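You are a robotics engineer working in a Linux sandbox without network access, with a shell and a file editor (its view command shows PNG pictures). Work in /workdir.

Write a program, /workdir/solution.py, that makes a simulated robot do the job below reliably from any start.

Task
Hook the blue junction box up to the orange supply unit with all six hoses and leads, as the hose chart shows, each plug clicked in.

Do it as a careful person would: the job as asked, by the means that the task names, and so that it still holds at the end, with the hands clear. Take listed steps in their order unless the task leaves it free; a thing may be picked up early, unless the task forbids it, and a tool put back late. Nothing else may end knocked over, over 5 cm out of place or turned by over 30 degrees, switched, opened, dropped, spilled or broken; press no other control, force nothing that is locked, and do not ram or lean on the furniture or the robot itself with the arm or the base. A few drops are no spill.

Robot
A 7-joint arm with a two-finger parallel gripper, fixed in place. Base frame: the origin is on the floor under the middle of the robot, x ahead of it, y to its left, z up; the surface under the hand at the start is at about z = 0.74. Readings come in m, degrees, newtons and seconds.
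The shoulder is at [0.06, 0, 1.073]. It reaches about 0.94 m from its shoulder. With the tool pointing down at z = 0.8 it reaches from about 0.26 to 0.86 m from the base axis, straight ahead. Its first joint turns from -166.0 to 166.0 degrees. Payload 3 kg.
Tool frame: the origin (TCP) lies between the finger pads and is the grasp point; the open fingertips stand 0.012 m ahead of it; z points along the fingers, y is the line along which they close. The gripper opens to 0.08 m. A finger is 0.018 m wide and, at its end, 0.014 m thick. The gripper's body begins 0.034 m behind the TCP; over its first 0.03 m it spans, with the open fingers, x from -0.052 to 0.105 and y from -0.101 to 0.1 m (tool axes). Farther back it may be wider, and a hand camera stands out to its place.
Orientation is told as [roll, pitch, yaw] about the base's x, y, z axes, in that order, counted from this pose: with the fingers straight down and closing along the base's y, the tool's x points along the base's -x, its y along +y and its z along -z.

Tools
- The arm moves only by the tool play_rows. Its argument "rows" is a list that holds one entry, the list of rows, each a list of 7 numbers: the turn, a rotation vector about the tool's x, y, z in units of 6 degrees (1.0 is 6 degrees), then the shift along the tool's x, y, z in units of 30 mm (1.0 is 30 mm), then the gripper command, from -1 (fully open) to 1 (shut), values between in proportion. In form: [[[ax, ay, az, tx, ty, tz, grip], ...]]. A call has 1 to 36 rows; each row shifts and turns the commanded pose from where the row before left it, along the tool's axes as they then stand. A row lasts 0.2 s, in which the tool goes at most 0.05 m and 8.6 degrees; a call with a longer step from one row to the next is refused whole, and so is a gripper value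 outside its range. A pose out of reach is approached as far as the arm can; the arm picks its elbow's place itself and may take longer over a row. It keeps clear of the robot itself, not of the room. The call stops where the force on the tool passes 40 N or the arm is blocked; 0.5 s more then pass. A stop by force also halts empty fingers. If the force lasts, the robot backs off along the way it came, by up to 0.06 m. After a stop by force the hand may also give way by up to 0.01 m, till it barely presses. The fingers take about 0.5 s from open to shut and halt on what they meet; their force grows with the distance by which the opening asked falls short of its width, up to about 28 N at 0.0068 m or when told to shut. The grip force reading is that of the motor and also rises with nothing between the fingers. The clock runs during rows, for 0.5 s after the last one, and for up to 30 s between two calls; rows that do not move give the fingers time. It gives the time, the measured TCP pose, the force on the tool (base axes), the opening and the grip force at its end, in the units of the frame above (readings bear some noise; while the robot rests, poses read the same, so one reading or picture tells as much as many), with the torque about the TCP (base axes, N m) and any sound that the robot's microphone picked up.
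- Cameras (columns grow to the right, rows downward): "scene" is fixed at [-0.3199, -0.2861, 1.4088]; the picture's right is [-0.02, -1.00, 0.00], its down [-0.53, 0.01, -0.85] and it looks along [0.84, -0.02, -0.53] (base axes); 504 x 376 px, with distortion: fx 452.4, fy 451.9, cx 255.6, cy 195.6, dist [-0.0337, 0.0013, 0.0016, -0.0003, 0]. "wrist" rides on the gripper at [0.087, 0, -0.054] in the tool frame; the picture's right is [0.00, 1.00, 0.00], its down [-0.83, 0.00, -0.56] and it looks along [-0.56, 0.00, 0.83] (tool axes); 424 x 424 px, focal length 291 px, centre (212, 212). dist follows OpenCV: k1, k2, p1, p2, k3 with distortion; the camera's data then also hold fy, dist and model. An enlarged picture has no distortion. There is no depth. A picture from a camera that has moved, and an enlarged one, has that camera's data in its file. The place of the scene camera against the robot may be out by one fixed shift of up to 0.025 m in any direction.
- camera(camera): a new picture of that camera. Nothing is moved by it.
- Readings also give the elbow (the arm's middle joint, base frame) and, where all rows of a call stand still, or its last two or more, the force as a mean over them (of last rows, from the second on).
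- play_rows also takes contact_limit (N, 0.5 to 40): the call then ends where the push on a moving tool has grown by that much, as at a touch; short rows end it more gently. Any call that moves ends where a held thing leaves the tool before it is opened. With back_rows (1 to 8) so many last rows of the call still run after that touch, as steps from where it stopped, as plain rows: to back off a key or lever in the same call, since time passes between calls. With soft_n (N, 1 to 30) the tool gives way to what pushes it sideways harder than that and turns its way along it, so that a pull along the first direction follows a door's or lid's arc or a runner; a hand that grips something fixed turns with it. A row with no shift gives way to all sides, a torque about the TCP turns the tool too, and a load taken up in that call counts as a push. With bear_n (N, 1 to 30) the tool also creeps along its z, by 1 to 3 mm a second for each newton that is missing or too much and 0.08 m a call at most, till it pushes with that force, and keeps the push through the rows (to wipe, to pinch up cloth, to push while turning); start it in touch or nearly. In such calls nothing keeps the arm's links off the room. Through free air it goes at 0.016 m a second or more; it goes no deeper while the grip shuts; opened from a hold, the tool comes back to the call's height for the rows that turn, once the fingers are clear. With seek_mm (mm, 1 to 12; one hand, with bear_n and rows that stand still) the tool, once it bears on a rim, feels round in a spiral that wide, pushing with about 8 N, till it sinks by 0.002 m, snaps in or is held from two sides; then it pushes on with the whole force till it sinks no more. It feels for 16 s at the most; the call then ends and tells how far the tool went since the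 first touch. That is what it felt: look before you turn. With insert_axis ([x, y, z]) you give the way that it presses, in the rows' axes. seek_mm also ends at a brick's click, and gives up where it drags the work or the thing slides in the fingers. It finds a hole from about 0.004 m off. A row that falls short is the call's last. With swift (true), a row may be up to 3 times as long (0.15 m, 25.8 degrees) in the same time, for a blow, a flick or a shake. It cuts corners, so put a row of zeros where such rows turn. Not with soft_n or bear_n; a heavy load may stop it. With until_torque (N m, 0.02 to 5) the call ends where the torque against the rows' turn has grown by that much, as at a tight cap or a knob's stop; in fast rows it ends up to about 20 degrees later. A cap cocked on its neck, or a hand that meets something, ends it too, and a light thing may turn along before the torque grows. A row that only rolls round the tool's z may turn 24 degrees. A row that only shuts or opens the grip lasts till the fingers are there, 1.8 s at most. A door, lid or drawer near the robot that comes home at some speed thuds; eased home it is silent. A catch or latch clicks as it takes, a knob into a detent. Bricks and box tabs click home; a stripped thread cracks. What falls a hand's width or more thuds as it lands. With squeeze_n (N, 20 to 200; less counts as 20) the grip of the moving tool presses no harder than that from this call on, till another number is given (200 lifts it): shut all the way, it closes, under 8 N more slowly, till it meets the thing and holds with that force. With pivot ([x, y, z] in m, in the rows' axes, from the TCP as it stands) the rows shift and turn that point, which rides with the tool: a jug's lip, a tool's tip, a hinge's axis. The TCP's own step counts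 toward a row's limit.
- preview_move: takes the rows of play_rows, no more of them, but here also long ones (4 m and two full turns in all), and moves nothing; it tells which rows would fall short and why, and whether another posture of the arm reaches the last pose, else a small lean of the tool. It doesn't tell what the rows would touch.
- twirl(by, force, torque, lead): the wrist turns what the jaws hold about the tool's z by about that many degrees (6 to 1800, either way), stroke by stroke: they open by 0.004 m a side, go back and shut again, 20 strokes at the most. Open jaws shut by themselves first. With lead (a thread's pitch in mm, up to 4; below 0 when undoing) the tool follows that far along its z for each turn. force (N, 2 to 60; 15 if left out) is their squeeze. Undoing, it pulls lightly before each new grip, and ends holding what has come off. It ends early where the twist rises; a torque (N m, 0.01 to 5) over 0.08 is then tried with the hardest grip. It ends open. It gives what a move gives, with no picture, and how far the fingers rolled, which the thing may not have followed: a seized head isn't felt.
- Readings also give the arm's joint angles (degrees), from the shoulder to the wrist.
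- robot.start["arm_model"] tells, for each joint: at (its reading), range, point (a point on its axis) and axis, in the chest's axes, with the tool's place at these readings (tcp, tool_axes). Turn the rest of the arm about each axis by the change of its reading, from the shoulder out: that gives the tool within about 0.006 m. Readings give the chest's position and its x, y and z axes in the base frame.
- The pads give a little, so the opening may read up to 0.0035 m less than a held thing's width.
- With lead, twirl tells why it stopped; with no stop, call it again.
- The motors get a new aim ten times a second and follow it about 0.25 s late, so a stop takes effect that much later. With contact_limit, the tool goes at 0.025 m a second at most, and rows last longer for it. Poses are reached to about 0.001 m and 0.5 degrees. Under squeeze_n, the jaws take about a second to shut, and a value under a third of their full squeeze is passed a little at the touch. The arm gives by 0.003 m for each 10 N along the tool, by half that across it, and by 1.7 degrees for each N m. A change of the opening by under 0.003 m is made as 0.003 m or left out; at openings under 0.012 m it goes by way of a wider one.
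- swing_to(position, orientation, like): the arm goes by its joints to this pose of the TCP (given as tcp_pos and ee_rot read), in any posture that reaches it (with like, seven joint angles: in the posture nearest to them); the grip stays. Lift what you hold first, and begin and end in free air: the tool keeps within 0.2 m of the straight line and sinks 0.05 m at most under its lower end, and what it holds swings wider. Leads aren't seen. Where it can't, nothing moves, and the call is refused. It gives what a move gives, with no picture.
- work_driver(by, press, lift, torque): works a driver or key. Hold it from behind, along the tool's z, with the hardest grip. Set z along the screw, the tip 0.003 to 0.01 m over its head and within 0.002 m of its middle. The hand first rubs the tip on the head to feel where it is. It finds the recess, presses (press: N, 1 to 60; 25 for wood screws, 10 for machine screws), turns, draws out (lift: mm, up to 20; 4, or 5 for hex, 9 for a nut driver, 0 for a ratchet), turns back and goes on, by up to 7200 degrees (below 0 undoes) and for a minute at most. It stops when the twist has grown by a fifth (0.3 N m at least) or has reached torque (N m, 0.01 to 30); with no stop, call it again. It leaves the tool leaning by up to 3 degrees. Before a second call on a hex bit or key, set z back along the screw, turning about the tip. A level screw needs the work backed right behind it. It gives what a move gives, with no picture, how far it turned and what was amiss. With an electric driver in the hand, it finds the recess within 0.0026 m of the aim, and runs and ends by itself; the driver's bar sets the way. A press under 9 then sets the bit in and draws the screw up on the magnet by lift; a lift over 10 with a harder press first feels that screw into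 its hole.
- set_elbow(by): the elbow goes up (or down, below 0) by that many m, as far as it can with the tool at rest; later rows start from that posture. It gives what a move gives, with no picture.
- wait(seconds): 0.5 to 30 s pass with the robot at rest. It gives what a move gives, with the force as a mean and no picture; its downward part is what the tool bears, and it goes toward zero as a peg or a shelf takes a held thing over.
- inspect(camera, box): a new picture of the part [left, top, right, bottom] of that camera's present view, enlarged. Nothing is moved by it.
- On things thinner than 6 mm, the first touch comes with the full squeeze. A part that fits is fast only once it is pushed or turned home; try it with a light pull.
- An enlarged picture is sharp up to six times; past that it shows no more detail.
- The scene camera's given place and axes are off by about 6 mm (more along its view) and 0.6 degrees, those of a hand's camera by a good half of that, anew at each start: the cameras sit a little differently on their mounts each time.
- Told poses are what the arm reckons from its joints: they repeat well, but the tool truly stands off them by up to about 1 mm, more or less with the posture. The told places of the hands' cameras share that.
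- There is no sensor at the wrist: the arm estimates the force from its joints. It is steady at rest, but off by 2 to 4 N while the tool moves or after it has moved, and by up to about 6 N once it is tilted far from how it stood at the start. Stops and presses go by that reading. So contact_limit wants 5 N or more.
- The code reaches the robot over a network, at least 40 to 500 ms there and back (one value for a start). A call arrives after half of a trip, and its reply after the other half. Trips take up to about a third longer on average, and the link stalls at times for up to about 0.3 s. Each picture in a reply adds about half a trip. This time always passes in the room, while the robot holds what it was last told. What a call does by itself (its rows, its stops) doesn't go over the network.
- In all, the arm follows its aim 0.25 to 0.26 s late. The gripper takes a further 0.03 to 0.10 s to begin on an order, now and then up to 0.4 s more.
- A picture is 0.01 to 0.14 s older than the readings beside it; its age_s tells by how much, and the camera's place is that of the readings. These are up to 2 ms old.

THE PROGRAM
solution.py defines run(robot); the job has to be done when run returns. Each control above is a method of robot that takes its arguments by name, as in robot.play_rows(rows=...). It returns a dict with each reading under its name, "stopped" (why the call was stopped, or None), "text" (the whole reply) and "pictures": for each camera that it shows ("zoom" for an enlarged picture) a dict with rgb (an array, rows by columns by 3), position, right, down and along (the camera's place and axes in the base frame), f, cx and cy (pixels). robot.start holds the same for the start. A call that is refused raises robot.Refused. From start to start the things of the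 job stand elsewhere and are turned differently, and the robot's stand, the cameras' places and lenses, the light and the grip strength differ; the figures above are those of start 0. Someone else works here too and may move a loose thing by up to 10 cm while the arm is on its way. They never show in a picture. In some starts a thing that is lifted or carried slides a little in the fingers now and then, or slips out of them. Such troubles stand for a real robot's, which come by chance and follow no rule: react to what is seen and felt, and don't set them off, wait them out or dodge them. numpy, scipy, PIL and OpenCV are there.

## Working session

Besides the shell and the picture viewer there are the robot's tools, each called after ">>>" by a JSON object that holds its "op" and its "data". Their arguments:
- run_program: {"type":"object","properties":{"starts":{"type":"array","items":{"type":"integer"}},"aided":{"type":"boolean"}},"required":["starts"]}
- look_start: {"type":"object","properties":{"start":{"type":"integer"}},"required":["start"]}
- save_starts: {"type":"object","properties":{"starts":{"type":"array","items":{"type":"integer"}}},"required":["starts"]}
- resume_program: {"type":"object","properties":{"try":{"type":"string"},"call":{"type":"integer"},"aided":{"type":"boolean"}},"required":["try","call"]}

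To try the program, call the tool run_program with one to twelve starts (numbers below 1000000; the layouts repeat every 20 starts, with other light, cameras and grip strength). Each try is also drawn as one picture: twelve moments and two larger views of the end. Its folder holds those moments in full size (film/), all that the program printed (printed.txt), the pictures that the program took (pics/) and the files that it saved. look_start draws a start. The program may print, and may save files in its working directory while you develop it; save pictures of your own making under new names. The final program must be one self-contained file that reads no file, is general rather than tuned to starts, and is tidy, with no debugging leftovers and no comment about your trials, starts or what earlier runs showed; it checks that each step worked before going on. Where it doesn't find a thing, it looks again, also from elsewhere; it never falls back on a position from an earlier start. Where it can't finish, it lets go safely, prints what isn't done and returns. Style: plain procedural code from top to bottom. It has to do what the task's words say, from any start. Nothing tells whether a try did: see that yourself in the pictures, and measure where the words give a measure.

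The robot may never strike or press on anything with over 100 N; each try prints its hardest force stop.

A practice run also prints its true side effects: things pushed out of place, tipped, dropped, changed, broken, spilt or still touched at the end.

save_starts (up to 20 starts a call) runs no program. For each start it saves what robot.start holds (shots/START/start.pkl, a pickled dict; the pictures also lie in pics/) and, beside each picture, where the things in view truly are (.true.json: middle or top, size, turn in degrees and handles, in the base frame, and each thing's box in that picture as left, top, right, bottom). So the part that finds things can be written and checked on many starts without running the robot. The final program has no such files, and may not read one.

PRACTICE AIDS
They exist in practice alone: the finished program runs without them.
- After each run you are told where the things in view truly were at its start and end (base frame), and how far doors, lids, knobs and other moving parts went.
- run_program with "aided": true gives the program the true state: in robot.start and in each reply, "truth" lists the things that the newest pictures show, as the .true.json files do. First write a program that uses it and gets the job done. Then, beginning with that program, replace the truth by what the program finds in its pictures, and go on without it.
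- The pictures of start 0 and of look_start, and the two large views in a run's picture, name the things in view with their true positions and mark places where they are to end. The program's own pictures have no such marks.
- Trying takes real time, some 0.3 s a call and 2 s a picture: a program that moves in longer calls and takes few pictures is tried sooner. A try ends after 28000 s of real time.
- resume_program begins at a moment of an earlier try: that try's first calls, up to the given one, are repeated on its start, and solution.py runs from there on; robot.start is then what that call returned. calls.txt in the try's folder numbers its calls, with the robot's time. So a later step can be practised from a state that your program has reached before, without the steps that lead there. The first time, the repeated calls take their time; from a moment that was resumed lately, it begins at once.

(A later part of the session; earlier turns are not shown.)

View /workdir/runs/032_start258/film.png

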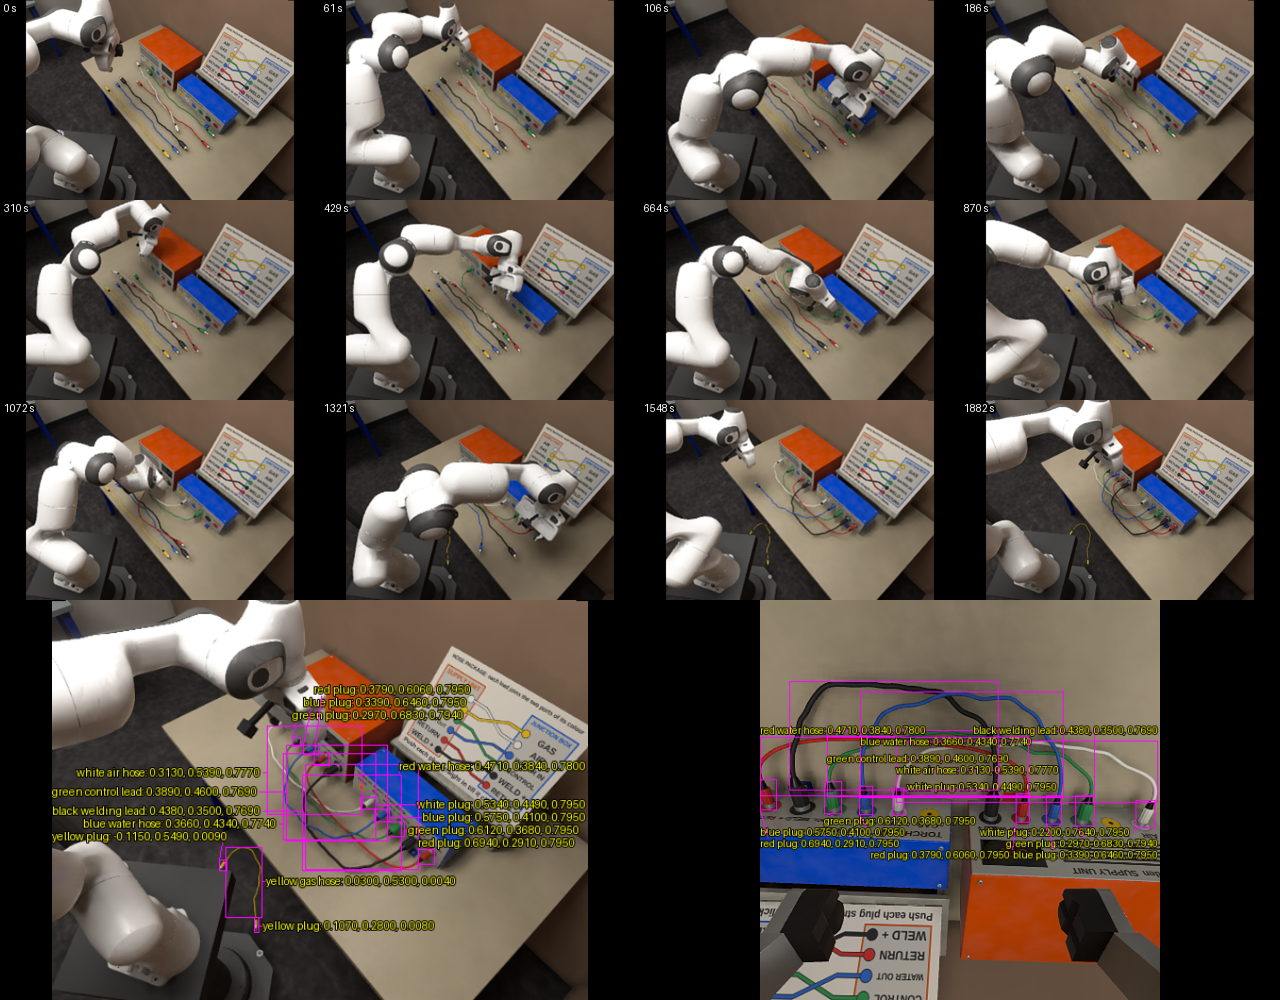

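```bash
cd /workdir; ls; cat rp.py res2.py; ls runs/032_start258/pics | wc -l; awk '{print $4}' runs/032_start258/calls.txt | cut -c1 | tr -d '\n' | fold -w 100
```

```text
__pycache__
base.py
build.sh
c.sh
c1.py
calls.py
devlib.py
dv.py
e1.py
e1s.sh
e2.py
e250.py
ed1.py
ed2.py
ed3.py
edge.py
endz.py
eq.py
final.py
final_solution.py
geo.py
j1.py
j2.py
k1.py
k2.py
k3.py
k4.py
k5.py
k6.py
lib0.py
mont.py
nt.sh
old
p1_base.py
p2_see.py
p3_plan.py
p4_act.py
p9_dev.py
pics
pk.py
res.py
res2.py
rp.py
rq.py
rr.py
rs.py
runs
s231.pkl
shots
sm.sh
sol.py
solution.py
st1.py
st2.py
start0
sv.py
sv2.py
t1.py
tops.sh
v
why.py
x1.py
x2.py
x3.py
x4.py
x5.py
x6.py
z1.py
z2.py
z3.py
import glob,re,json,sys,cv2,numpy as np,importlib.util
s=importlib.util.spec_from_file_location('S','final_solution.py'); S=importlib.util.module_from_spec(s); s.loader.exec_module(S)
np.set_printoptions(precision=2,suppress=True,linewidth=200)
def files(r,kind): return sorted(glob.glob(f'{r}/pics/*_{kind}.png'),key=lambda p:int(re.search(r'/(\d+)_[a-z]+\.png',p)[1]))
def pic(p):
    j=json.load(open(p[:-4]+'.json')); j=j.get('camera',j) if isinstance(j.get('camera'),dict) else j
    j['rgb']=cv2.imread(p)[:,:,::-1].copy(); return j
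def calib(r):
    w=iter(files(r,'wrist')); first=pic(next(w))
    class R: start=dict(pictures=dict(scene=pic(files(r,'scene')[0]),wrist=first))
    S.picture_from=lambda st,pose: pic(next(w))
    st=S.new_state(R); assert S.find_boxes(st); return st
# res2.py RUN 'python expr for seated' : dev build resumed from a final-file run (state rebuilt from its pictures)
from rp import *
import pickle,base64
st=calib('runs/'+sys.argv[1]); st.pop('robot'); st.pop('reply'); st['seated']=set(S.ENDS)-set(eval(sys.argv[2])); st['sample']['rgb']=None
open('solution.py','w').write(open('sol.py').read()+f'''
import base64
def _run(robot):
    state=pickle.loads(base64.b64decode({base64.b64encode(pickle.dumps(st))!r}))
    state['sample']['rgb']=np.zeros((424,424,3),np.uint8)
    state.update(robot=robot,reply=robot.start); DEV['state']=state
    connect_all(state); unwind(state)
''')
640
pcpcpcpcpcpcpcpcpppcpcpcpcpcpcpppppppppppppcpcpcpcpcpcpppppppppppppcpcpcpcpcpcpppppppppppppcpcpcpcpc
pcpppppppppppppcpcpcpcpcpcpipipippppppppppppppppcpcpcpcpcpcpppppppppppppcpcpcpcpcpcpipipippppppppppp
ppppppcpcpcpcpcpcpppppppppppppcpcpcpcpcpcpipipippppppppppppppppcpcpcpcpcpcpipipippppppppppppppppcpcp
cpcpcpcpppppppppppppcpcpcpcpcpcpppppppppppppcpcpcpcpcpcpppppppppppppcpcpcpcpcpcpppppppppppppcpcpcpcp
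cpcpppppppppppppcpcpcpcpcpcpppppppppppppcpcpcpcpcpcpipipippppppppppppppppcpcpcpcpcpcpppppppppppppcpc
pcpcpcpcpipipippppppppppppppppcpcpcpcpcpcpppppppppppppcpcpcpcpcpcpcpcpcpcpipipippppppppppppppppcpcpc
pcpcpcpcpcpcpcpipipippppppppppppppppcpcpcpcpcpcpcpcpcpcpipipippppppppppppppppcpcpcpcpcpcpcpcpcpcpipi
pippppppppppppppppcpcpcpcpcpcpcpcpcpcppiiiiipiiiiippiiiiipiiiiippcpcpcpcpcpcpcpcpcpcppiiiiipiiiiippi
iiiipiiiiippcpcpcpcpcpcpcpcpcpcppiiiiipiiiiippiiiiipiiiiippcpcpcpcpcpcpcpcpcpcppiiiiipiiiiippiiiiipi
iiiips
```

```bash
cd /workdir && sed -n 420,760p solution.py
```

```text
    middle = np.mean(list(found.values()), 0)
    shift_frame(state, np.append(middle[:2], 0), middle[2])
    for height in (0.15, 0.19):
        for y, yaw, tilt in PORT_VIEWS:
            pictures.append(picture_from(state, (np.array([-0.17, y, height]), hand_axes(yaw, tilt))))
        if fit_ports(state, pictures):
            return True
    return False


def new_state(robot):
    """What the program knows. `seated` holds the ends (box, colour) that are in, `balked` those whose plug
    has to be moved before it is taken again, and `tries` how often each plug was moved. `stuck` tells that
    the ordinary moves have run out since the last plug went in."""
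    return dict(robot=robot, reply=robot.start, sample=robot.start["pictures"]["wrist"], grip=-1.0,
                origin=TABLE_LEVEL * UP, frame=np.eye(3), mount=np.zeros(6), boxes={}, heard="", popped=False,
                seated=set(), balked=set(), tries=Counter(), stuck=False, dice=np.random.default_rng(0))


def survey_pictures(state, columns):
    """Pictures of the table from two rows of places above it."""
    stations = [([-0.15, y, 0.34], [-0.12, y, 0]) for y in columns]
    stations += [([-0.37, y, 0.32], [-0.19, y, 0]) for y in columns[::-1]]
    poses = [look_pose(state, np.array(eye), np.array(target)) for eye, target in stations]
    p = tool_pose(state)[0]
    if np.linalg.norm(poses[-1][0] - p) < np.linalg.norm(poses[0][0] - p):
        poses.reverse()
    return [picture_from(state, pose) for pose in poses]


# ---------------------------------------------------------------- seeing hoses and plugs

def ramp(value, low, high):
    return np.clip((value - low) / (high - low), 0, 1).astype(np.float32)


def on_table(points, margin=0.0):
    return (points[..., 0] > TABLE_EDGE + margin) & (abs(points[..., 1]) < TABLE_END - margin)


def corners(*spans):
    return np.array(list(itertools.product(*spans)), float)


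def disc(radius):
    across = np.arange(-int(radius), int(radius) + 1)
    return (np.hypot(across, across[:, None]) <= radius).astype(np.uint8)


def box_part(state, name, *spans):
    x, y, yaw = state["boxes"][name]
    return corners(*spans) @ turn("z", yaw).T + [x, y, 0]


def hidden_pixels(state, view):
    """Where a picture shows the boxes or the open fingers."""
    hand = dict(view, **hand_camera(state, np.zeros(3), np.eye(3)))
    outlines = [project(hand, corners((-0.013, 0.012), (side * 0.037, side * 0.07), (-0.04, 0.015)))
                for side in (-1, 1)]
    outlines += [project(view, box_part(state, name, *box["spans"])) for name, box in BOXES.items()]
    hidden = np.zeros(view["rgb"].shape[:2], np.uint8)
    for outline in outlines:
        cv2.fillConvexPoly(hidden, cv2.convexHull(outline.clip(-1e5, 1e5).astype(np.int32)), 1)
    return hidden > 0


def with_classes(state, picture):
    """A view that tells for each pixel how much it looks like each hose, and whether it is in the clear."""
    def smooth(weight, reach):
        total, share = (cv2.GaussianBlur(layer, (0, 0), reach * scale) for layer in (rgb * weight[..., None], weight))
        return (total + 1e-4 * typical) / (share[..., None] + 1e-4)

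    def against(background):
        ratio = np.log(rgb + 6) - np.log(background + 6)
        return ratio[..., 0] - ratio[..., 1], ratio[..., 2] - ratio[..., 1], ratio.mean(-1)

    view = as_view(state, picture, state["mount"])
    scale = view["f"][0] / np.clip(view["pos"][2] * 1.15, 0.2, 0.5)
    rgb = cv2.GaussianBlur(view["rgb"].astype(np.float32), (0, 0), 0.7)
    ground = at_height(view, np.indices(rgb.shape[1::-1]).T.astype(float), 0.0)
    clear = ~hidden_pixels(state, view) & (ground[..., 0] < 0.08)
    bare = (clear & on_table(ground, 0.006)).astype(np.float32)
    typical = np.median(rgb[bare > 0] if bare.any() else rgb[0], 0)
    filled = np.where(bare[..., None] > 0, rgb, smooth(bare, 0.015)).astype(np.uint8)
    red, blue, light = against(cv2.medianBlur(filled, int(0.05 * scale) * 2 + 1).astype(np.float32))
    plain = (cv2.GaussianBlur(np.hypot(red, blue), (0, 0), 1.0) < 0.08) & (abs(light + 0.05) < 0.25)
    red, blue, light = against(smooth(bare * plain, 0.013))
    strength, hue, cool = np.hypot(red, blue), np.degrees(np.arctan2(blue, red)), blue - red / 2
    layers = {colour: ramp(strength, 0.15 * full, 0.75 * full) * ramp(abs(wrap(hue - middle)), 32, 20)
              * np.maximum(bare, ramp(light, -0.9, -0.7)) for colour, (middle, full) in HUES.items()}
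    black = ramp(light, -0.45, -0.95) * ramp(strength, 0.45, 0.3) * bare
    closed = cv2.morphologyEx(black, cv2.MORPH_CLOSE, disc(0.007 * scale))
    gloss = closed * ramp(cool, 0.03, 0.09) * ramp(strength, 0.45, 0.3) * ramp(light, 0.2, 0)
    layers["black"] = np.maximum(black, gloss)
    pale = ramp(0.5 * light + 1.5 * cool, 0.05, 0.28) * ramp(strength, 0.36, 0.26) * ramp(light, -0.35, -0.1)
    layers["white"] = pale * ramp(cv2.dilate(layers["blue"], disc(2)), 0.8, 0.4) * (1 - layers["black"]) * bare
    view["classes"] = {colour: layers[colour] * clear for colour in COLOURS}
    view["clear"] = clear.astype(np.float32)
    return view


def hose_points(state, views, colour):
    """Points along the middle of all that has this colour, as rows of x, y, z and half width."""
    heights = np.arange(0.004, 0.09, 0.002)
    votes = []
    for view in views:
        other = np.max([layer for name, layer in view["classes"].items() if name != colour], 0)
        votes.append(cv2.GaussianBlur(view["classes"][colour] - 0.35 * view["clear"] * (1 - other), (0, 0), 2.2))
    found = [np.zeros((0, 4))]
    for k, view in enumerate(views):
        inset = cv2.distanceTransform((view["classes"][colour] > 0.45).astype(np.uint8), cv2.DIST_L2, 5)
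        crest = cv2.GaussianBlur(inset, (0, 0), 1.0)
        ridge = (crest >= cv2.dilate(crest, np.ones((1, 5)))) | (crest >= cv2.dilate(crest, np.ones((5, 1))))
        pixels = np.argwhere(ridge & (inset > 1.5) & (crest > 0.8 * cv2.dilate(crest, np.ones((5, 5)))))[::2, ::-1]
        if len(pixels):
            lines = np.stack([at_height(view, pixels, z) for z in heights], 1)
            agreement = sum(sample(votes[j], project(other, lines)) for j, other in enumerate(views) if j != k)
            near = np.exp(-cdist(pixels, pixels, "sqeuclidean") / 50)
            agreement = near @ agreement / near.sum(1)[:, None]
            best = np.arange(len(pixels)), (agreement - 4 * heights).argmax(1)
            scale = (lines[best] - view["pos"]) @ view["axes"][:, 2] / view["f"][0]
            width = (inset[pixels[:, 1], pixels[:, 0]] - 0.3) * scale
            confirmed = agreement[best] > np.where(lines[best][:, 2] > 0.014, 0.2, -0.1)
            found.append(np.column_stack([lines[best], width])[confirmed])
    points = np.concatenate(found)
    keep = on_table(points, -0.04) & (points[:, 3] > (0.0025 if colour == "black" else 0.002))
    if colour == "blue":
        keep &= abs(points[:, :2] - box_part(state, "junction", *FOOT).mean(0)[:2]).max(1) > 0.014
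    points = points[keep]
    return points[np.sum(cdist(points[:, :3], points[:, :3]) < 0.008, 1) >= 4]


def plug_point(pose, back):
    """Points on a plug's axis, `back` behind the front of its collar."""
    return pose[:3] - np.multiply.outer(back, heading(pose[3], pose[4]))


def plug_pixels(views, colour, pose, margin):
    """The rays through the pixels round a plug, with what these pixels show."""
    size, parts = PLUGS[colour], []
    ends = plug_point(pose, np.array([-size["pin"] + size["radius"], size["end"] - 0.004]))
    for view in views:
        depth = (ends.mean(0) - view["pos"]) @ view["axes"][:, 2]
        mask = np.zeros(view["clear"].shape, np.uint8)
        if depth > 0.04:
            width = 2 * (size["radius"] + margin) * view["f"][0] / depth
            cv2.line(mask, *map(tuple, project(view, ends).clip(-1e4, 1e4).astype(int).tolist()), 1, int(width))
        rows, columns = np.nonzero(mask * view["clear"])
        keep = (rows + columns) % 2 == 0
        rows, columns = rows[keep], columns[keep]
        layers = [view["classes"][name][rows, columns] for name in (colour, "white" if colour == "black" else "black")]
        others = np.max([view["classes"][name][rows, columns] * (name != colour) for name in HUES], 0)
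        starts, ways = np.tile(view["pos"], (len(rows), 1)), unit(rays(view, np.column_stack([columns, rows])))
        blur = np.full(len(rows), 0.6 * depth / view["f"][0])
        parts.append(np.column_stack([starts, ways, blur, *layers, 1 - 0.7 * others]))
    return np.concatenate(parts).T.astype(np.float32)


def draw_plug(colour, pose, pixels):
    """What the pixels would show of a plug at this pose: its own colour, and that of its contrasting part."""
    size, axis = PLUGS[colour], heading(pose[3], pose[4]).astype(np.float32)
    start, way, blur = pixels[:3] - pose[:3, None].astype(np.float32), pixels[3:6], pixels[6]
    start_along, way_along = axis @ start, axis @ way
    slant = np.maximum(1 - way_along ** 2, 1e-4)
    meet = (start_along * way_along - np.sum(start * way, 0)) / slant
    back = -(start_along + meet * way_along)
    off = np.sqrt(np.maximum(np.sum((start + meet * way) ** 2, 0) - back ** 2, 0))
    slant = np.sqrt(slant)
    stops = [-size["pin"], 0, COLLAR, size["body"], size["end"], 1]
    sleeve = (size["sleeve"] + size["hose"]) / 2 + 0.0005
    radii = [size["pin_radius"], size["radius"], size["radius"], sleeve, size["hose"]]
    covers = []
    for first, last, radius in zip(stops, stops[1:], radii):
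        chord = np.sqrt(np.maximum(radius ** 2 - off ** 2, 0)) * abs(way_along)
        covers.append(expit((radius - off) / blur) * (expit(((back - first) * slant + chord) / blur)
                                                      - expit(((back - last) * slant - chord) / blur)))
    looks = np.array(LOOKS.get(colour, LOOKS["other"]), np.float32).T[..., None]
    from_behind, from_ahead = np.zeros((2, 2, len(off)), np.float32)
    for k in range(5):
        from_behind += covers[k] * (looks[k] - from_behind)
        from_ahead += covers[4 - k] * (looks[4 - k] - from_ahead)
    return np.where(way_along > 0, from_behind, from_ahead)


def plug_match(colour, pose, pixels):
    """From 0 to about 1: how well the pixels show a plug at this pose."""
    drawn, seen, weight = draw_plug(colour, pose, pixels), pixels[7:9], pixels[9] ** 2
    shape = 1 - (np.sum(weight * (drawn[0] - seen[0]) ** 2) + 10) / (np.sum(weight * drawn[0] ** 2) + 10)
    return 0.8 * shape + 0.2 * np.sum(drawn[1] * seen[1]) / (np.sum(drawn[1] ** 2) + 5)


def fit_plug(views, colour, pose, trust=0.3):
    """Fits a plug's pose to the pictures. `trust` weighs the height and pitch that it starts from."""
    def posed(x):
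        return np.append(x[:3] + 0.03 * heading(x[3], x[4]), x[3:])

    def misses(x):
        errors = (draw_plug(colour, posed(x), pixels) - pixels[7:9]) * pixels[9] * [[1], [0.5]]
        return np.append(errors, trust * (x - guess)[[2, 4]] / [0.001, 3])

    x = guess = np.append(plug_point(pose, 0.03), pose[3:])
    steps = np.diag([0.0003, 0.0003, 0.0003, 1, 1])
    for margin in (0.008, 0.004):
        pixels = plug_pixels(views, colour, posed(x), margin)
        for _ in range(5):
            errors = misses(x)
            slopes = np.column_stack([misses(x + step) - errors for step in steps])
            change = np.linalg.solve(slopes.T @ slopes + 1e-3 * np.eye(5), -slopes.T @ errors)
            x = x + steps @ change / max(1, abs(change).max() / 10)
            if abs(change).max() < 0.3:
                break
    return posed(x), plug_match(colour, posed(x), pixels)


def find_plugs(views, colour, points):
    """The poses of the plugs of this colour that lie about, the best match first."""
    size = PLUGS[colour]
    thick = points[(points[:, 3] > 0.68 * size["radius"]) & (points[:, 2] < 0.048)]
    plugs = []
    for _ in range(5):
        if len(thick) < 2:
            break
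        near = cdist(thick[:, :3], thick[:, :3]) < 0.014
        middle = np.median(thick[near[(near @ thick[:, 3]).argmax()], :3], 0)
        thick = thick[np.linalg.norm(thick[:, :2] - middle[:2], axis=1) > 0.022]
        guesses = [np.append(middle + (size["body"] + COLLAR) / 2 * heading(yaw), [yaw, 0])
                   for yaw in range(0, 360, 15)]
        pixels = plug_pixels(views, colour, guesses[0], 0.035)[:, ::3]
        pose, match = fit_plug(views, colour, max(guesses, key=lambda guess: plug_match(colour, guess, pixels)))
        if all(np.linalg.norm(plug_point(pose, 0.025) - plug_point(other, 0.025)) > 0.015 for _, other in plugs):
            plugs.append((match, pose))
    return sorted(plugs, key=lambda plug: -plug[0])


def plug_edges(colour, pose, eye):
    """Points on the edges that a plug shows from `eye`, and the direction across each edge."""
    size, axis = PLUGS[colour], heading(pose[3], pose[4])
    side = unit(np.cross(axis, eye - plug_point(pose, 0.025)))
    neck = size["hose"] + 0.0007
    flanks = np.concatenate([np.linspace((0.002 - size["pin"], size["pin_radius"]), (-0.003, size["pin_radius"]), 6),
                             np.linspace((COLLAR, size["radius"]), (size["body"] - 0.003, size["radius"]), 12),
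                             np.linspace((size["body"], size["sleeve"]), (size["end"], neck), 8)[2:]])
    points = [plug_point(pose, flanks[:, 0]) + sign * flanks[:, 1:] * side for sign in (-1, 1)]
    rings = (COLLAR, size["radius"], 10), (size["body"], size["sleeve"], 6), (size["end"], neck, 4)
    for back, radius, count in rings:
        angles = np.linspace(-0.9, 0.9, count)[:, None]
        points.append(plug_point(pose, back) + radius * (np.cos(angles) * np.cross(side, axis) + np.sin(angles) * side))
    return np.concatenate(points), np.repeat([side, axis], [2 * len(flanks), 20], 0)


def sharpened(view, pose, blur):
    """A view whose picture is evened out in contrast and smoothed by `blur` m at the plug."""
    scale = view["f"][0] / np.linalg.norm(pose[:3] - view["pos"])
    even = np.sqrt(view["rgb"].astype(np.float32) + 4)
    return dict(view, rgb=cv2.GaussianBlur(even, (0, 0), blur * scale), blur=blur)


def edge_match(views, colour, pose):
    """From 0 to 1: how much of a plug's outline at this pose lies on edges in the sharpened views."""
    shares = []
    for view in views:
        points, across = plug_edges(colour, pose, view["pos"])
        sides = points + np.multiply.outer([-view["blur"], view["blur"]], across)
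        one, other = sample(view["rgb"], project(view, sides))
        step = np.linalg.norm(one - other, axis=1) * (one[:, 0] * other[:, 0] > 0)
        shares.append(np.mean(step / (step + 1.5)))
    return np.mean(shares)


def refine_plug(views, colour, pose):
    """Fits a plug's pose to the edges in enlarged views, from coarse to fine."""
    def posed(x):
        return np.append(x[:3] + 0.025 * heading(x[3], x[4]), x[3:])

    def misfit(change):
        return -edge_match(sharp, colour, posed(x + steps * change))

    x = np.append(plug_point(pose, 0.025), pose[3:])
    options = dict(initial_simplex=np.vstack([np.zeros(5), 1.5 * np.eye(5)]), xatol=0.15, fatol=1)
    for blur in (0.0012, 0.0006, 0.0003):
        sharp = [sharpened(view, pose, blur) for view in views]
        steps = np.array([1, 1, 1.5, 2000, 3000]) * blur
        x = x + steps * minimize(misfit, np.zeros(5), method="Nelder-Mead", options=options).x
    return posed(x), edge_match(sharp, colour, posed(x))


def trace_hose(points, colour, pose):
    """A plug's axis and the hose behind it, as points 0.01 m apart, as far as it can be followed."""
    path, way, lost = list(plug_point(pose, np.arange(0, PLUGS[colour]["end"], 0.01))), -heading(pose[3]), 0
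    while len(path) < 63 and lost < 6:
        offsets = points[:, :3] - path[-1]
        along, across = offsets @ way, offsets @ np.cross(UP, way)
        weight = np.exp(-((along - 0.012) / 0.007) ** 2 - (across / (0.003 + 0.003 * lost + 0.3 * abs(along))) ** 2
                        - (offsets[:, 2] / 0.015) ** 2)
        lost = lost + 1 if weight.sum() < 0.7 else 0
        step = way if lost else unit(weight @ offsets)
        path.append(path[-1] + 0.01 * step)
        way = unit((way + 2 * step) * [1, 1, 0])
    return np.array(path[:len(path) - lost])


# ---------------------------------------------------------------- room for the hand

def hand_points(opening):
    """Points on the fingers and on the hand's body, in the tool frame."""
    fingers = [(x, side * (opening / 2 + share * thickness), z)
               for side in (-1, 1) for share in (0, 0.5, 1) for x in (-0.009, 0, 0.009)
               for z, thickness in ((0.012, 0.014), (-0.004, 0.017), (-0.02, 0.026))]
    across = np.linspace(-0.101, 0.101, 19)
    body = [corners((-0.02, 0, 0.02), across, (-0.034,)),
            corners((-0.029, 0.029), across[::6], (-0.06, -0.095)),
            corners((-0.0525, -0.036), (-0.016, 0, 0.016), (-0.045,)),
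            0.05 * heading(np.arange(0, 360, 45)) - 0.17 * UP,
            corners((0.06, 0.08, 0.0996), (-0.014, 0, 0.014), (-0.0503,)),
            corners((0.114,), (-0.014, 0, 0.014), (-0.067,))]
    return np.array(fingers), np.concatenate(body)


def placed(points, p, axes):
    return p[..., None, :] + points @ np.swapaxes(axes, -1, -2)


def cells(points):
    index = np.clip(np.rint((points[..., :2] - MAP_CORNER) / CELL), 0, np.array(MAP_SHAPE) - 1).astype(int)
    return index[..., 0], index[..., 1]


def grown(heights, margin):
    return cv2.dilate(heights, disc(margin / CELL + 0.01))


def height_map(points, radius):
    heights = np.zeros(MAP_SHAPE, np.float32)
    np.maximum.at(heights, cells(points), points[:, 2] + radius)
    return grown(heights, radius)


def plug_map(colour, pose):
    size = PLUGS[colour]
    body = plug_point(pose, np.arange(0.7 * size["radius"], size["body"] - 0.7 * size["radius"], CELL))
    return np.maximum(height_map(body, size["radius"]),
```

```bash
cd /workdir && sed -n 760,1062p solution.py
```

```text
    return np.maximum(height_map(body, size["radius"]),
                      height_map(plug_point(pose, np.arange(0.004 - size["pin"], size["end"], CELL)), 0.005))


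def fixed_map(state):
    """The heights of the boxes and of the plugs that are in."""
    heights = np.zeros(MAP_SHAPE, np.float32)
    for name, box in BOXES.items():
        for spans in (FOOT, box["spans"]):
            outline = np.column_stack(cells(box_part(state, name, *spans))[::-1]).astype(np.int32)
            cv2.fillConvexPoly(heights, cv2.convexHull(outline), spans[2][1])
    for name, colour in state["seated"]:
        heights = np.maximum(heights, plug_map(colour, port_pose(state, name, colour)))
    return grown(heights, 0.002)


def obstacles(state, scene, colours=COLOURS):
    """Height maps for the fingers and for the hand's body, which may press on a raised hose a little.
    They hold what is fixed and the hoses of `colours`, and come with growing margins."""
    firm, soft = fixed_map(state), np.zeros(MAP_SHAPE, np.float32)
    for colour in colours:
        soft = np.maximum(soft, height_map(scene["points"][colour], PLUGS[colour]["hose"]))
    for plug in scene["plugs"]:
        if plug["colour"] in colours:
            firm = np.maximum(firm, plug_map(plug["colour"], plug["pose"]))
    yielded = np.minimum(soft, np.maximum(0.012, soft - 0.02))
    return [[grown(np.maximum(firm, hoses), margin) for hoses in (soft, yielded)] for margin in MARGINS]


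def all_but(colour):
    return [other for other in COLOURS if other != colour]


def overlap(heights, points):
    return np.max(heights[cells(points)] - points[..., 2], -1)


def room(state, maps, p, axes, opening):
    """How freely the hand fits at tool poses: from 0 to 1 as the margins allow, -1 if it clashes or can't reach."""
    parts = [placed(points, p, axes) for points in hand_points(opening)]
    depths = np.array([np.maximum(*map(overlap, layers, parts)) for layers in maps])
    reached = (stretch(state, p, axes) < 0.70) & (abs(wrist_twist(state, p, yaw_of(axes[..., 1]) - 90)) < 158)
    return np.where((depths[0] < 0.002) & reached, np.clip(1 - depths / 0.004, 0, 1).mean(0), -1)


def between_fingers(heights, p, axes, opening):
    """How far something in the map stands up between the fingertips."""
    gap = corners((-0.009, 0, 0.009), np.linspace(-0.5, 0.5, 11) * opening, (0.012,))
    return overlap(heights, placed(gap, p, axes))


# ---------------------------------------------------------------- planning

def plug_grip(colour, pose):
    """The hand's lean against the plug and its distance behind the collar: the camera has to stay
    above the table now, and the hand's front off the panel later."""
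    tilt = np.minimum(PLUGS[colour]["tilt"], 26 - pose[..., 4])
    front = 0.0525 * np.cos(np.radians(tilt)) - 0.045 * np.sin(np.radians(tilt))
    return tilt, np.maximum(PLUGS[colour]["hold"], front + 0.004)


def holding(colour, pose, floor):
    """The tool pose that holds a plug at `pose`, with the fingertips no lower than `floor`."""
    yaw, pitch, (tilt, hold) = pose[..., 3], pose[..., 4], plug_grip(colour, pose)
    p = pose[..., :3] - hold[..., None] * heading(yaw, pitch) + PLUGS[colour]["rise"] * heading(yaw, pitch + 90)
    p[..., 2] = np.maximum(p[..., 2], tip_depth(tilt + pitch) + floor)
    return p, hand_axes(yaw, tilt + pitch)


def tip_depth(tilt):
    return 0.012 * np.cos(np.radians(tilt)) + 0.009 * abs(np.sin(np.radians(tilt)))


def grasp_room(state, maps, colour, pose, opening, floor):
    """Like `room`, for taking plugs by the body and turning them the short way to face the panel."""
    p, axes = holding(colour, pose, floor)
    short_way = abs(wrist_twist(state, p, 0) - wrap(pose[..., 3])) < 158
    on_body = plug_grip(colour, pose)[1] < PLUGS[colour]["body"] + 0.001
    return np.where(short_way & on_body, room(state, maps, p, axes, opening), -1)


def plan_grasp(state, scene, plug):
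    """The best opening and fingertip height for taking a plug by its body, or None if there is no room."""
    colour, pose = plug["colour"], plug["pose"]
    if plug["hidden"]:
        return None
    maps = obstacles(state, dict(scene, plugs=[other for other in scene["plugs"] if other is not plug]))
    others = obstacles(state, scene, all_but(colour))[0][0]
    options, openings = [], 2 * PLUGS[colour]["radius"] + np.array([0.005, 0.008, 0.012])
    for opening, floor in itertools.product(openings, (DEEP, SHALLOW)):
        free = grasp_room(state, maps, colour, pose, opening, floor)
        if free >= 0 and between_fingers(others, *holding(colour, pose, floor), opening) < 0.002:
            options.append((free + 20 * opening - 0.45 * (floor == SHALLOW), opening, floor))
    return max(options)[1:] if options else None


def plan_pinches(state, scene, plug, first, last, spread):
    """Ways to take a plug's hose between the fingertips, from `first` to `last` cm behind the collar and the
    best first; `spread` shuffles them. The hand may stand askew to the hose, to come closer to the panels."""
    colour, hose, size = plug["colour"], plug["hose"], PLUGS[plug["colour"]]
    maps = obstacles(state, scene)
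    own = height_map(plug_point(plug["pose"], np.arange(0, size["body"] - 0.004, CELL)), 0.004)
    others = np.maximum(obstacles(state, scene, all_but(colour))[0][0], own)
    section = range(first, min(len(hose) - 1, last + 1))
    steps, flips, tilts, depths = corners(section, (0, 180), (8, 16, 25), (0.0053, 0.003)).reshape(-1, 4).T
    steps = steps.astype(int)
    p = hose[steps] * [1, 1, 0] + np.outer(np.maximum(hose[steps, 2] - depths, 0.0007) + tip_depth(tilts), UP)
    pinches = []
    for skew, berth in itertools.product((0, 20, -20, 35, -35, 48, -48, 58, -58, 65, -65), (0.004, 0.007)):
        across, along = abs(heading(skew)[:2])
        opening = min(0.08, 2 * (size["hose"] + berth + 0.009 * along) / across)
        yaws = yaw_of(hose[steps - 1] - hose[steps + 1]) + skew + flips
        axes = hand_axes(yaws, tilts)
        barred = (abs(skew) > 35) & (steps > 14) & (p[:, 0] < -0.1) | ~on_table(p)
        barred |= between_fingers(others, p, axes, opening) > 0.001
        free = np.where(barred, -1, room(state, maps, p, axes, opening))
        cost = (0.15 * (steps - first) + 0.006 * abs(skew) + 0.01 * tilts + 0.001 * flips - free - 60 * berth
                - 150 * depths + 0.8 + spread * state["dice"].random(len(steps)))
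        pinches += [dict(cost=cost[k], step=steps[k], p=p[k], yaw=yaws[k], skew=skew, tilt=tilts[k], flip=flips[k],
                         opening=opening) for k in np.flatnonzero(free >= 0)]
    return sorted(pinches, key=lambda pinch: pinch["cost"])


def bend_length(start, start_way, end, end_way):
    """About how much hose it takes to leave `start` and arrive at `end` in the given directions."""
    chord = end - start
    bends = [np.arccos(np.clip(np.sum(unit(chord) * way, -1), -1, 1)) for way in (start_way, end_way)]
    return np.linalg.norm(chord, axis=-1) + sum(0.06 * (bend - np.sin(bend)) for bend in bends)


def slack(state, colour, point, way, behind):
    """The hose to spare if its point `behind` the loose collar were at `point`, leaving along `way`."""
    end = PLUGS[colour]["end"]
    for name in BOXES:
        if (name, colour) in state["seated"]:
            port = port_pose(state, name, colour)
            return HOSE_LENGTH + end - behind - bend_length(point, way, plug_point(port, end), heading(port[3]))
    return np.full(np.shape(point)[:-1], HOSE_LENGTH)


def cramped(state, colours, poses, margin):
    """How far plugs would have to move out to lie a margin clear of the arcs in which these hoses hang."""
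    points = poses[..., None, :3] - np.array([[0.02], [0.06]]) * heading(poses[..., None, 3])
    depth = 0.06
    for colour in colours:
        left, right = (port_pose(state, name, colour)[1] for name in BOXES)
        aside = np.clip((2 * abs(points[..., 1] - (left + right) / 2) - 2 * margin) / (left - right), 0, 1)
        depth = np.maximum(depth, 0.055 + 0.76 * (HOSE_LENGTH + 0.012 - left + right) * (1 - aside ** 2.5) ** 0.4)
    return np.maximum(points[..., 0] + depth + margin, 0).max(-1)


def covered(state, scene, plug):
    """From 0 to 1: how near to a plug another loose hose lies across its own."""
    hose = plug["hose"][:30]
    others = np.concatenate([scene["points"][colour] for colour in all_but(plug["colour"])
                             if open_ports(state, colour)] + [np.zeros((0, 4))])
    over = (cdist(hose[:, :2], others[:, :2]) < 0.006) & (others[:, 2] > hose[:, 2:] + 0.003)
    return np.max((over.sum(1) >= 3) * np.linspace(1, 0.3, 30)[:len(hose)])


def plan_place(state, scene, plug, pinch, arcs, spread):
    """Where to lay a pinched hose so that its plug can be taken by the body and lies clear of the arcs
    of some hoses: (cost, tool pose), or None. The hose is springy: it wants to point away from the
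    part that stays on the table, and keeps only about half of any other turn."""
    def plug_poses(points, turns):
        front = points + np.linalg.norm(ahead) * heading(yaw_of(ahead) + turns)
        return np.column_stack([front[:, :2], np.full(len(turns), size["radius"]), plug["pose"][3] + turns, 0 * turns])

    colour, size, hose, step = plug["colour"], PLUGS[plug["colour"]], plug["hose"] * [1, 1, 0], pinch["step"]
    ahead, way = hose[0] - hose[step], pinch["yaw"] - pinch["skew"] - pinch["flip"]
    anchor = hose[min(step + 26, len(hose) - 1)] + 0.01 * max(step + 27 - len(hose), 0) * unit(hose[-1] - hose[-4])
    x, y, twist = corners(np.arange(-0.2, 0.121, 0.006), np.arange(-0.18, 0.181, 0.015), np.arange(-45, 46, 15)).T
    points, distance = hose[step] + np.column_stack([x, y, 0 * x]), np.hypot(x, y)
    swing = 1.3 * wrap(yaw_of(points - anchor) - yaw_of(hose[step] - anchor))
    pushed = np.linalg.norm(hose[step] - anchor) - np.linalg.norm(points - anchor, axis=1)
    laid, sprung = plug_poses(points, swing + twist), plug_poses(points, swing + twist / 2)
    p = points + (tip_depth(pinch["tilt"]) + 0.002) * UP
    axes = hand_axes(way + swing + twist + pinch["flip"], pinch["tilt"])

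    maps, fixed = obstacles(state, scene, all_but(colour)), obstacles(state, scene, [])
    backs = np.arange(-size["pin"], size["end"] + 0.04, 0.007)
    line = laid[:, None, :3] - backs[:, None] * heading(laid[:, 3])[:, None]
    under = maps[3][0][cells(line)]
    body = under[:, :int((size["pin"] + size["body"]) / 0.007) + 1].max(1)
    cost = (4 * distance + np.maximum(25 * pushed, -7 * pushed) + 0.0015 * step * abs(twist) + 0.005 * abs(swing)
            + 0.3 * under.any(1) + 0.5 * (under.max(1) > 0.016) + 0.7 * (body > 0) + 2 * (body > 0.016)
            + 80 * cramped(state, arcs, sprung, 0.035) + 15 * cramped(state, arcs, sprung, 0.06)
            + 20 * np.maximum(-0.28 - laid[:, 0], 0) + 10 * np.maximum(-0.2 - laid[:, 0], 0)
            + spread * state["dice"].random(len(x)))
    turned = wrist_twist(state, p, yaw_of(axes[:, :, 1]) - 90) - wrist_twist(state, pinch["p"], pinch["yaw"])
    spare = slack(state, colour, points, -heading(way + swing + twist), 0.01 * step + plug["hidden"])
    keep = np.flatnonzero(on_table(line, 0.025).all(1) & (body < 0.1) & (abs(turned) < 150) & (spare > 0)
                          & (distance > 0.02 + 0.03 * spread))
    keep = keep[room(state, fixed[::3], p[keep], axes[keep], 0.02) > 0.9]
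    if not len(keep):
        return None
    for poses in (laid[keep], sprung[keep]):
        poses[:, 2] += 0.004 * (body[keep] > 0)
        free = np.array([grasp_room(state, maps, colour, poses, 2 * size["radius"] + 0.006, floor)
                         for floor in (DEEP, SHALLOW)])
        cost[keep] += 2 - np.max((free >= 0) * (1 + free) * [[1], [0.7]], 0)
    best = keep[cost[keep].argmin()]
    return cost[best], (p[best], axes[best])


def plan_pull(state, scene, plug, pinch, spread):
    """Where to draw a hose that is pinched far from its plug: (cost, tool pose), or None. Drawing it
    outwards turns the plug's tail from the panel, and drawing it along itself trails the plug after it."""
    hose, step, way = plug["hose"] * [1, 1, 0], pinch["step"], pinch["yaw"] - pinch["skew"] - pinch["flip"]
    outwards = np.clip(-0.22 - hose[step, 0], -0.1, 0.0)
    along = min(0.09 - 0.6 * abs(outwards) + 0.04 * spread, max(0.48 - abs(hose[-1, 1]), 0.02))
    wanted = [outwards, 0, 0] + along * unit(hose[step] - hose[0])
    offsets = corners(np.arange(-0.12, 0.061, 0.01), np.arange(-0.12, 0.121, 0.01), (0,))
    points = hose[step] + offsets
    p = points + (tip_depth(pinch["tilt"]) + 0.008) * UP
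    axes = hand_axes(np.full(len(p), pinch["yaw"] - pinch["skew"] / 2), pinch["tilt"])
    cost = 20 * np.linalg.norm(offsets - wanted, axis=1) + spread * state["dice"].random(len(p))
    cost -= 0.3 * room(state, obstacles(state, scene, all_but(plug["colour"])), p, axes, 0.02)
    keep = np.flatnonzero(on_table(points, 0.08) & (room(state, obstacles(state, scene, []), p, axes, 0.02) > 0.9)
                          & (slack(state, plug["colour"], points, -heading(way), 0.01 * step + plug["hidden"]) > 0)
                          & (np.linalg.norm(offsets, axis=1) > 0.025))
    if not len(keep):
        return None
    best = keep[cost[keep].argmin()]
    return cost[best], (p[best], axes[best])


def rake_stroke(state):
    return 0.08 if state["stuck"] else 0.05


def plan_rake(state, scene, plug, spread):
    """Where to set one open finger down between the panel and the hose: (cost, tool pose), or None.
    Far from the panel this is a last resort, and the stroke should miss the hoses that hang tight."""
    fixed, others = obstacles(state, scene, []), obstacles(state, scene, all_but(plug["colour"]))
    tight = obstacles(state, scene, [colour for colour in hanging(state) if colour in TIGHT])
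    stroke = np.outer(np.linspace(0.004, rake_stroke(state), 9), [1, 0, 0])
    options = []
    for (k, point), side in itertools.product(enumerate(plug["hose"]), (-1, 1)):
        axes = hand_axes(side * 15, 27)
        edge = axes @ [0.009, -side * 0.044, 0.012]
        p = np.array([-RAKE_BERTH, point[1] - edge[1], 0.001 - edge[2]])
        hooked = p[0] + edge[0] - point[0] - 0.007 * (k < 5)
        p[0] -= max(hooked - 0.014, 0)
        wanted = k > 1 and point[0] > (-0.22 if state["stuck"] else -0.06)
        if wanted and room(state, fixed[:1], p - stroke[0], axes, 0.08) >= 0:
            clashes = [room(state, others, p - stroke[0], axes, 0.08) < 0,
                       room(state, tight[:1], p - stroke, axes, 0.08).min() < 0]
            cost = 0.04 * k + 150 * max(0.008 - hooked, 0) + 2 * sum(clashes) + spread * state["dice"].random()
            options.append((cost, (p, axes)))
    return min(options, key=lambda option: option[0]) if options else None


def plan_clearing(state, scene, plug, arcs):
    """The best way to move a plug towards a better place: (cost, pinch, tool pose), or None. The pinch
    is None for a rake. The more often the plug was tried, the more is left to chance."""
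    spread = min(0.3 * state["tries"][plug["end"]], 1.2)
    nearest = int(PLUGS[plug["colour"]]["end"] * 100) + 2
    plans = []
    for first, last in ((nearest, 14), (15, 48 if state["stuck"] else 34)):
        pinches = plan_pinches(state, scene, plug, first, last, spread)
        for flip in (0, 180):
            for pinch in [pinch for pinch in pinches if pinch["flip"] == flip][:1]:
                place = (plan_place(state, scene, plug, pinch, arcs, spread) if first == nearest
                         else plan_pull(state, scene, plug, pinch, spread))
                if place:
                    cost = pinch["cost"] + place[0]
                    plans.append((0.1 * cost if first == nearest else 1 + 0.3 * cost, pinch, place[1]))
    hook = plan_rake(state, scene, plug, spread)
    plans += [(1.6 + 0.5 * hook[0], None, hook[1])] if hook else []
    return min(plans, key=lambda plan: plan[0] + 2 * max(spread - 0.5, 0) * state["dice"].random(), default=None)


def hanging(state):
    return [colour for colour in COLOURS if not open_ports(state, colour)]


def order_of_hoses(state, scene):
    """The colours that are still to do, in order: a hose that is begun, then those that hang
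    close to the panels, and among equals the one that lies nearest or on top."""
    def cost(colour):
        plugs = [plug for plug in scene["plugs"] if plug["colour"] == colour]
        nearness = max(np.clip(plug["hose"][4, 0] + 0.15, 0, 0.15) for plug in plugs)
        trouble = [0.6 * covered(state, scene, plug) + 0.5 * max(state["tries"][plug["end"]] - 4, 0) for plug in plugs]
        return 10 * len(open_ports(state, colour)) + RANK[colour] - 10 * nearness + sum(trouble)

    return sorted({plug["colour"]: None for plug in scene["plugs"]}, key=cost)


def order_of_ends(state, scene, colour):
    """A hose's loose plugs in order. The first should not leave much hose to bow out against
    the others, nor drag the second in among the hoses that already hang."""
    def cost(plug, other):
        port = port_pose(state, *plug["end"])
        end, hose = PLUGS[colour]["end"], other["hose"]
        spare = HOSE_LENGTH - bend_length(plug_point(other["pose"], end), -heading(other["pose"][3]),
                                          plug_point(port, end), heading(port[3]))
        dragged = int(np.clip(-100 * spare, 0, len(hose) - 4))
        then = np.append(hose[dragged], yaw_of(hose[dragged] - hose[dragged + 3]))
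        return (3 * max(spare - 0.03, 0) + 20 * cramped(state, hanging(state), then, 0.05) * bool(hanging(state))
                + 0.1 * (plan_grasp(state, scene, plug) is None) + 0.1 * covered(state, scene, plug)
                + 0.2 * max(state["tries"][plug["end"]] - 2, 0))
```

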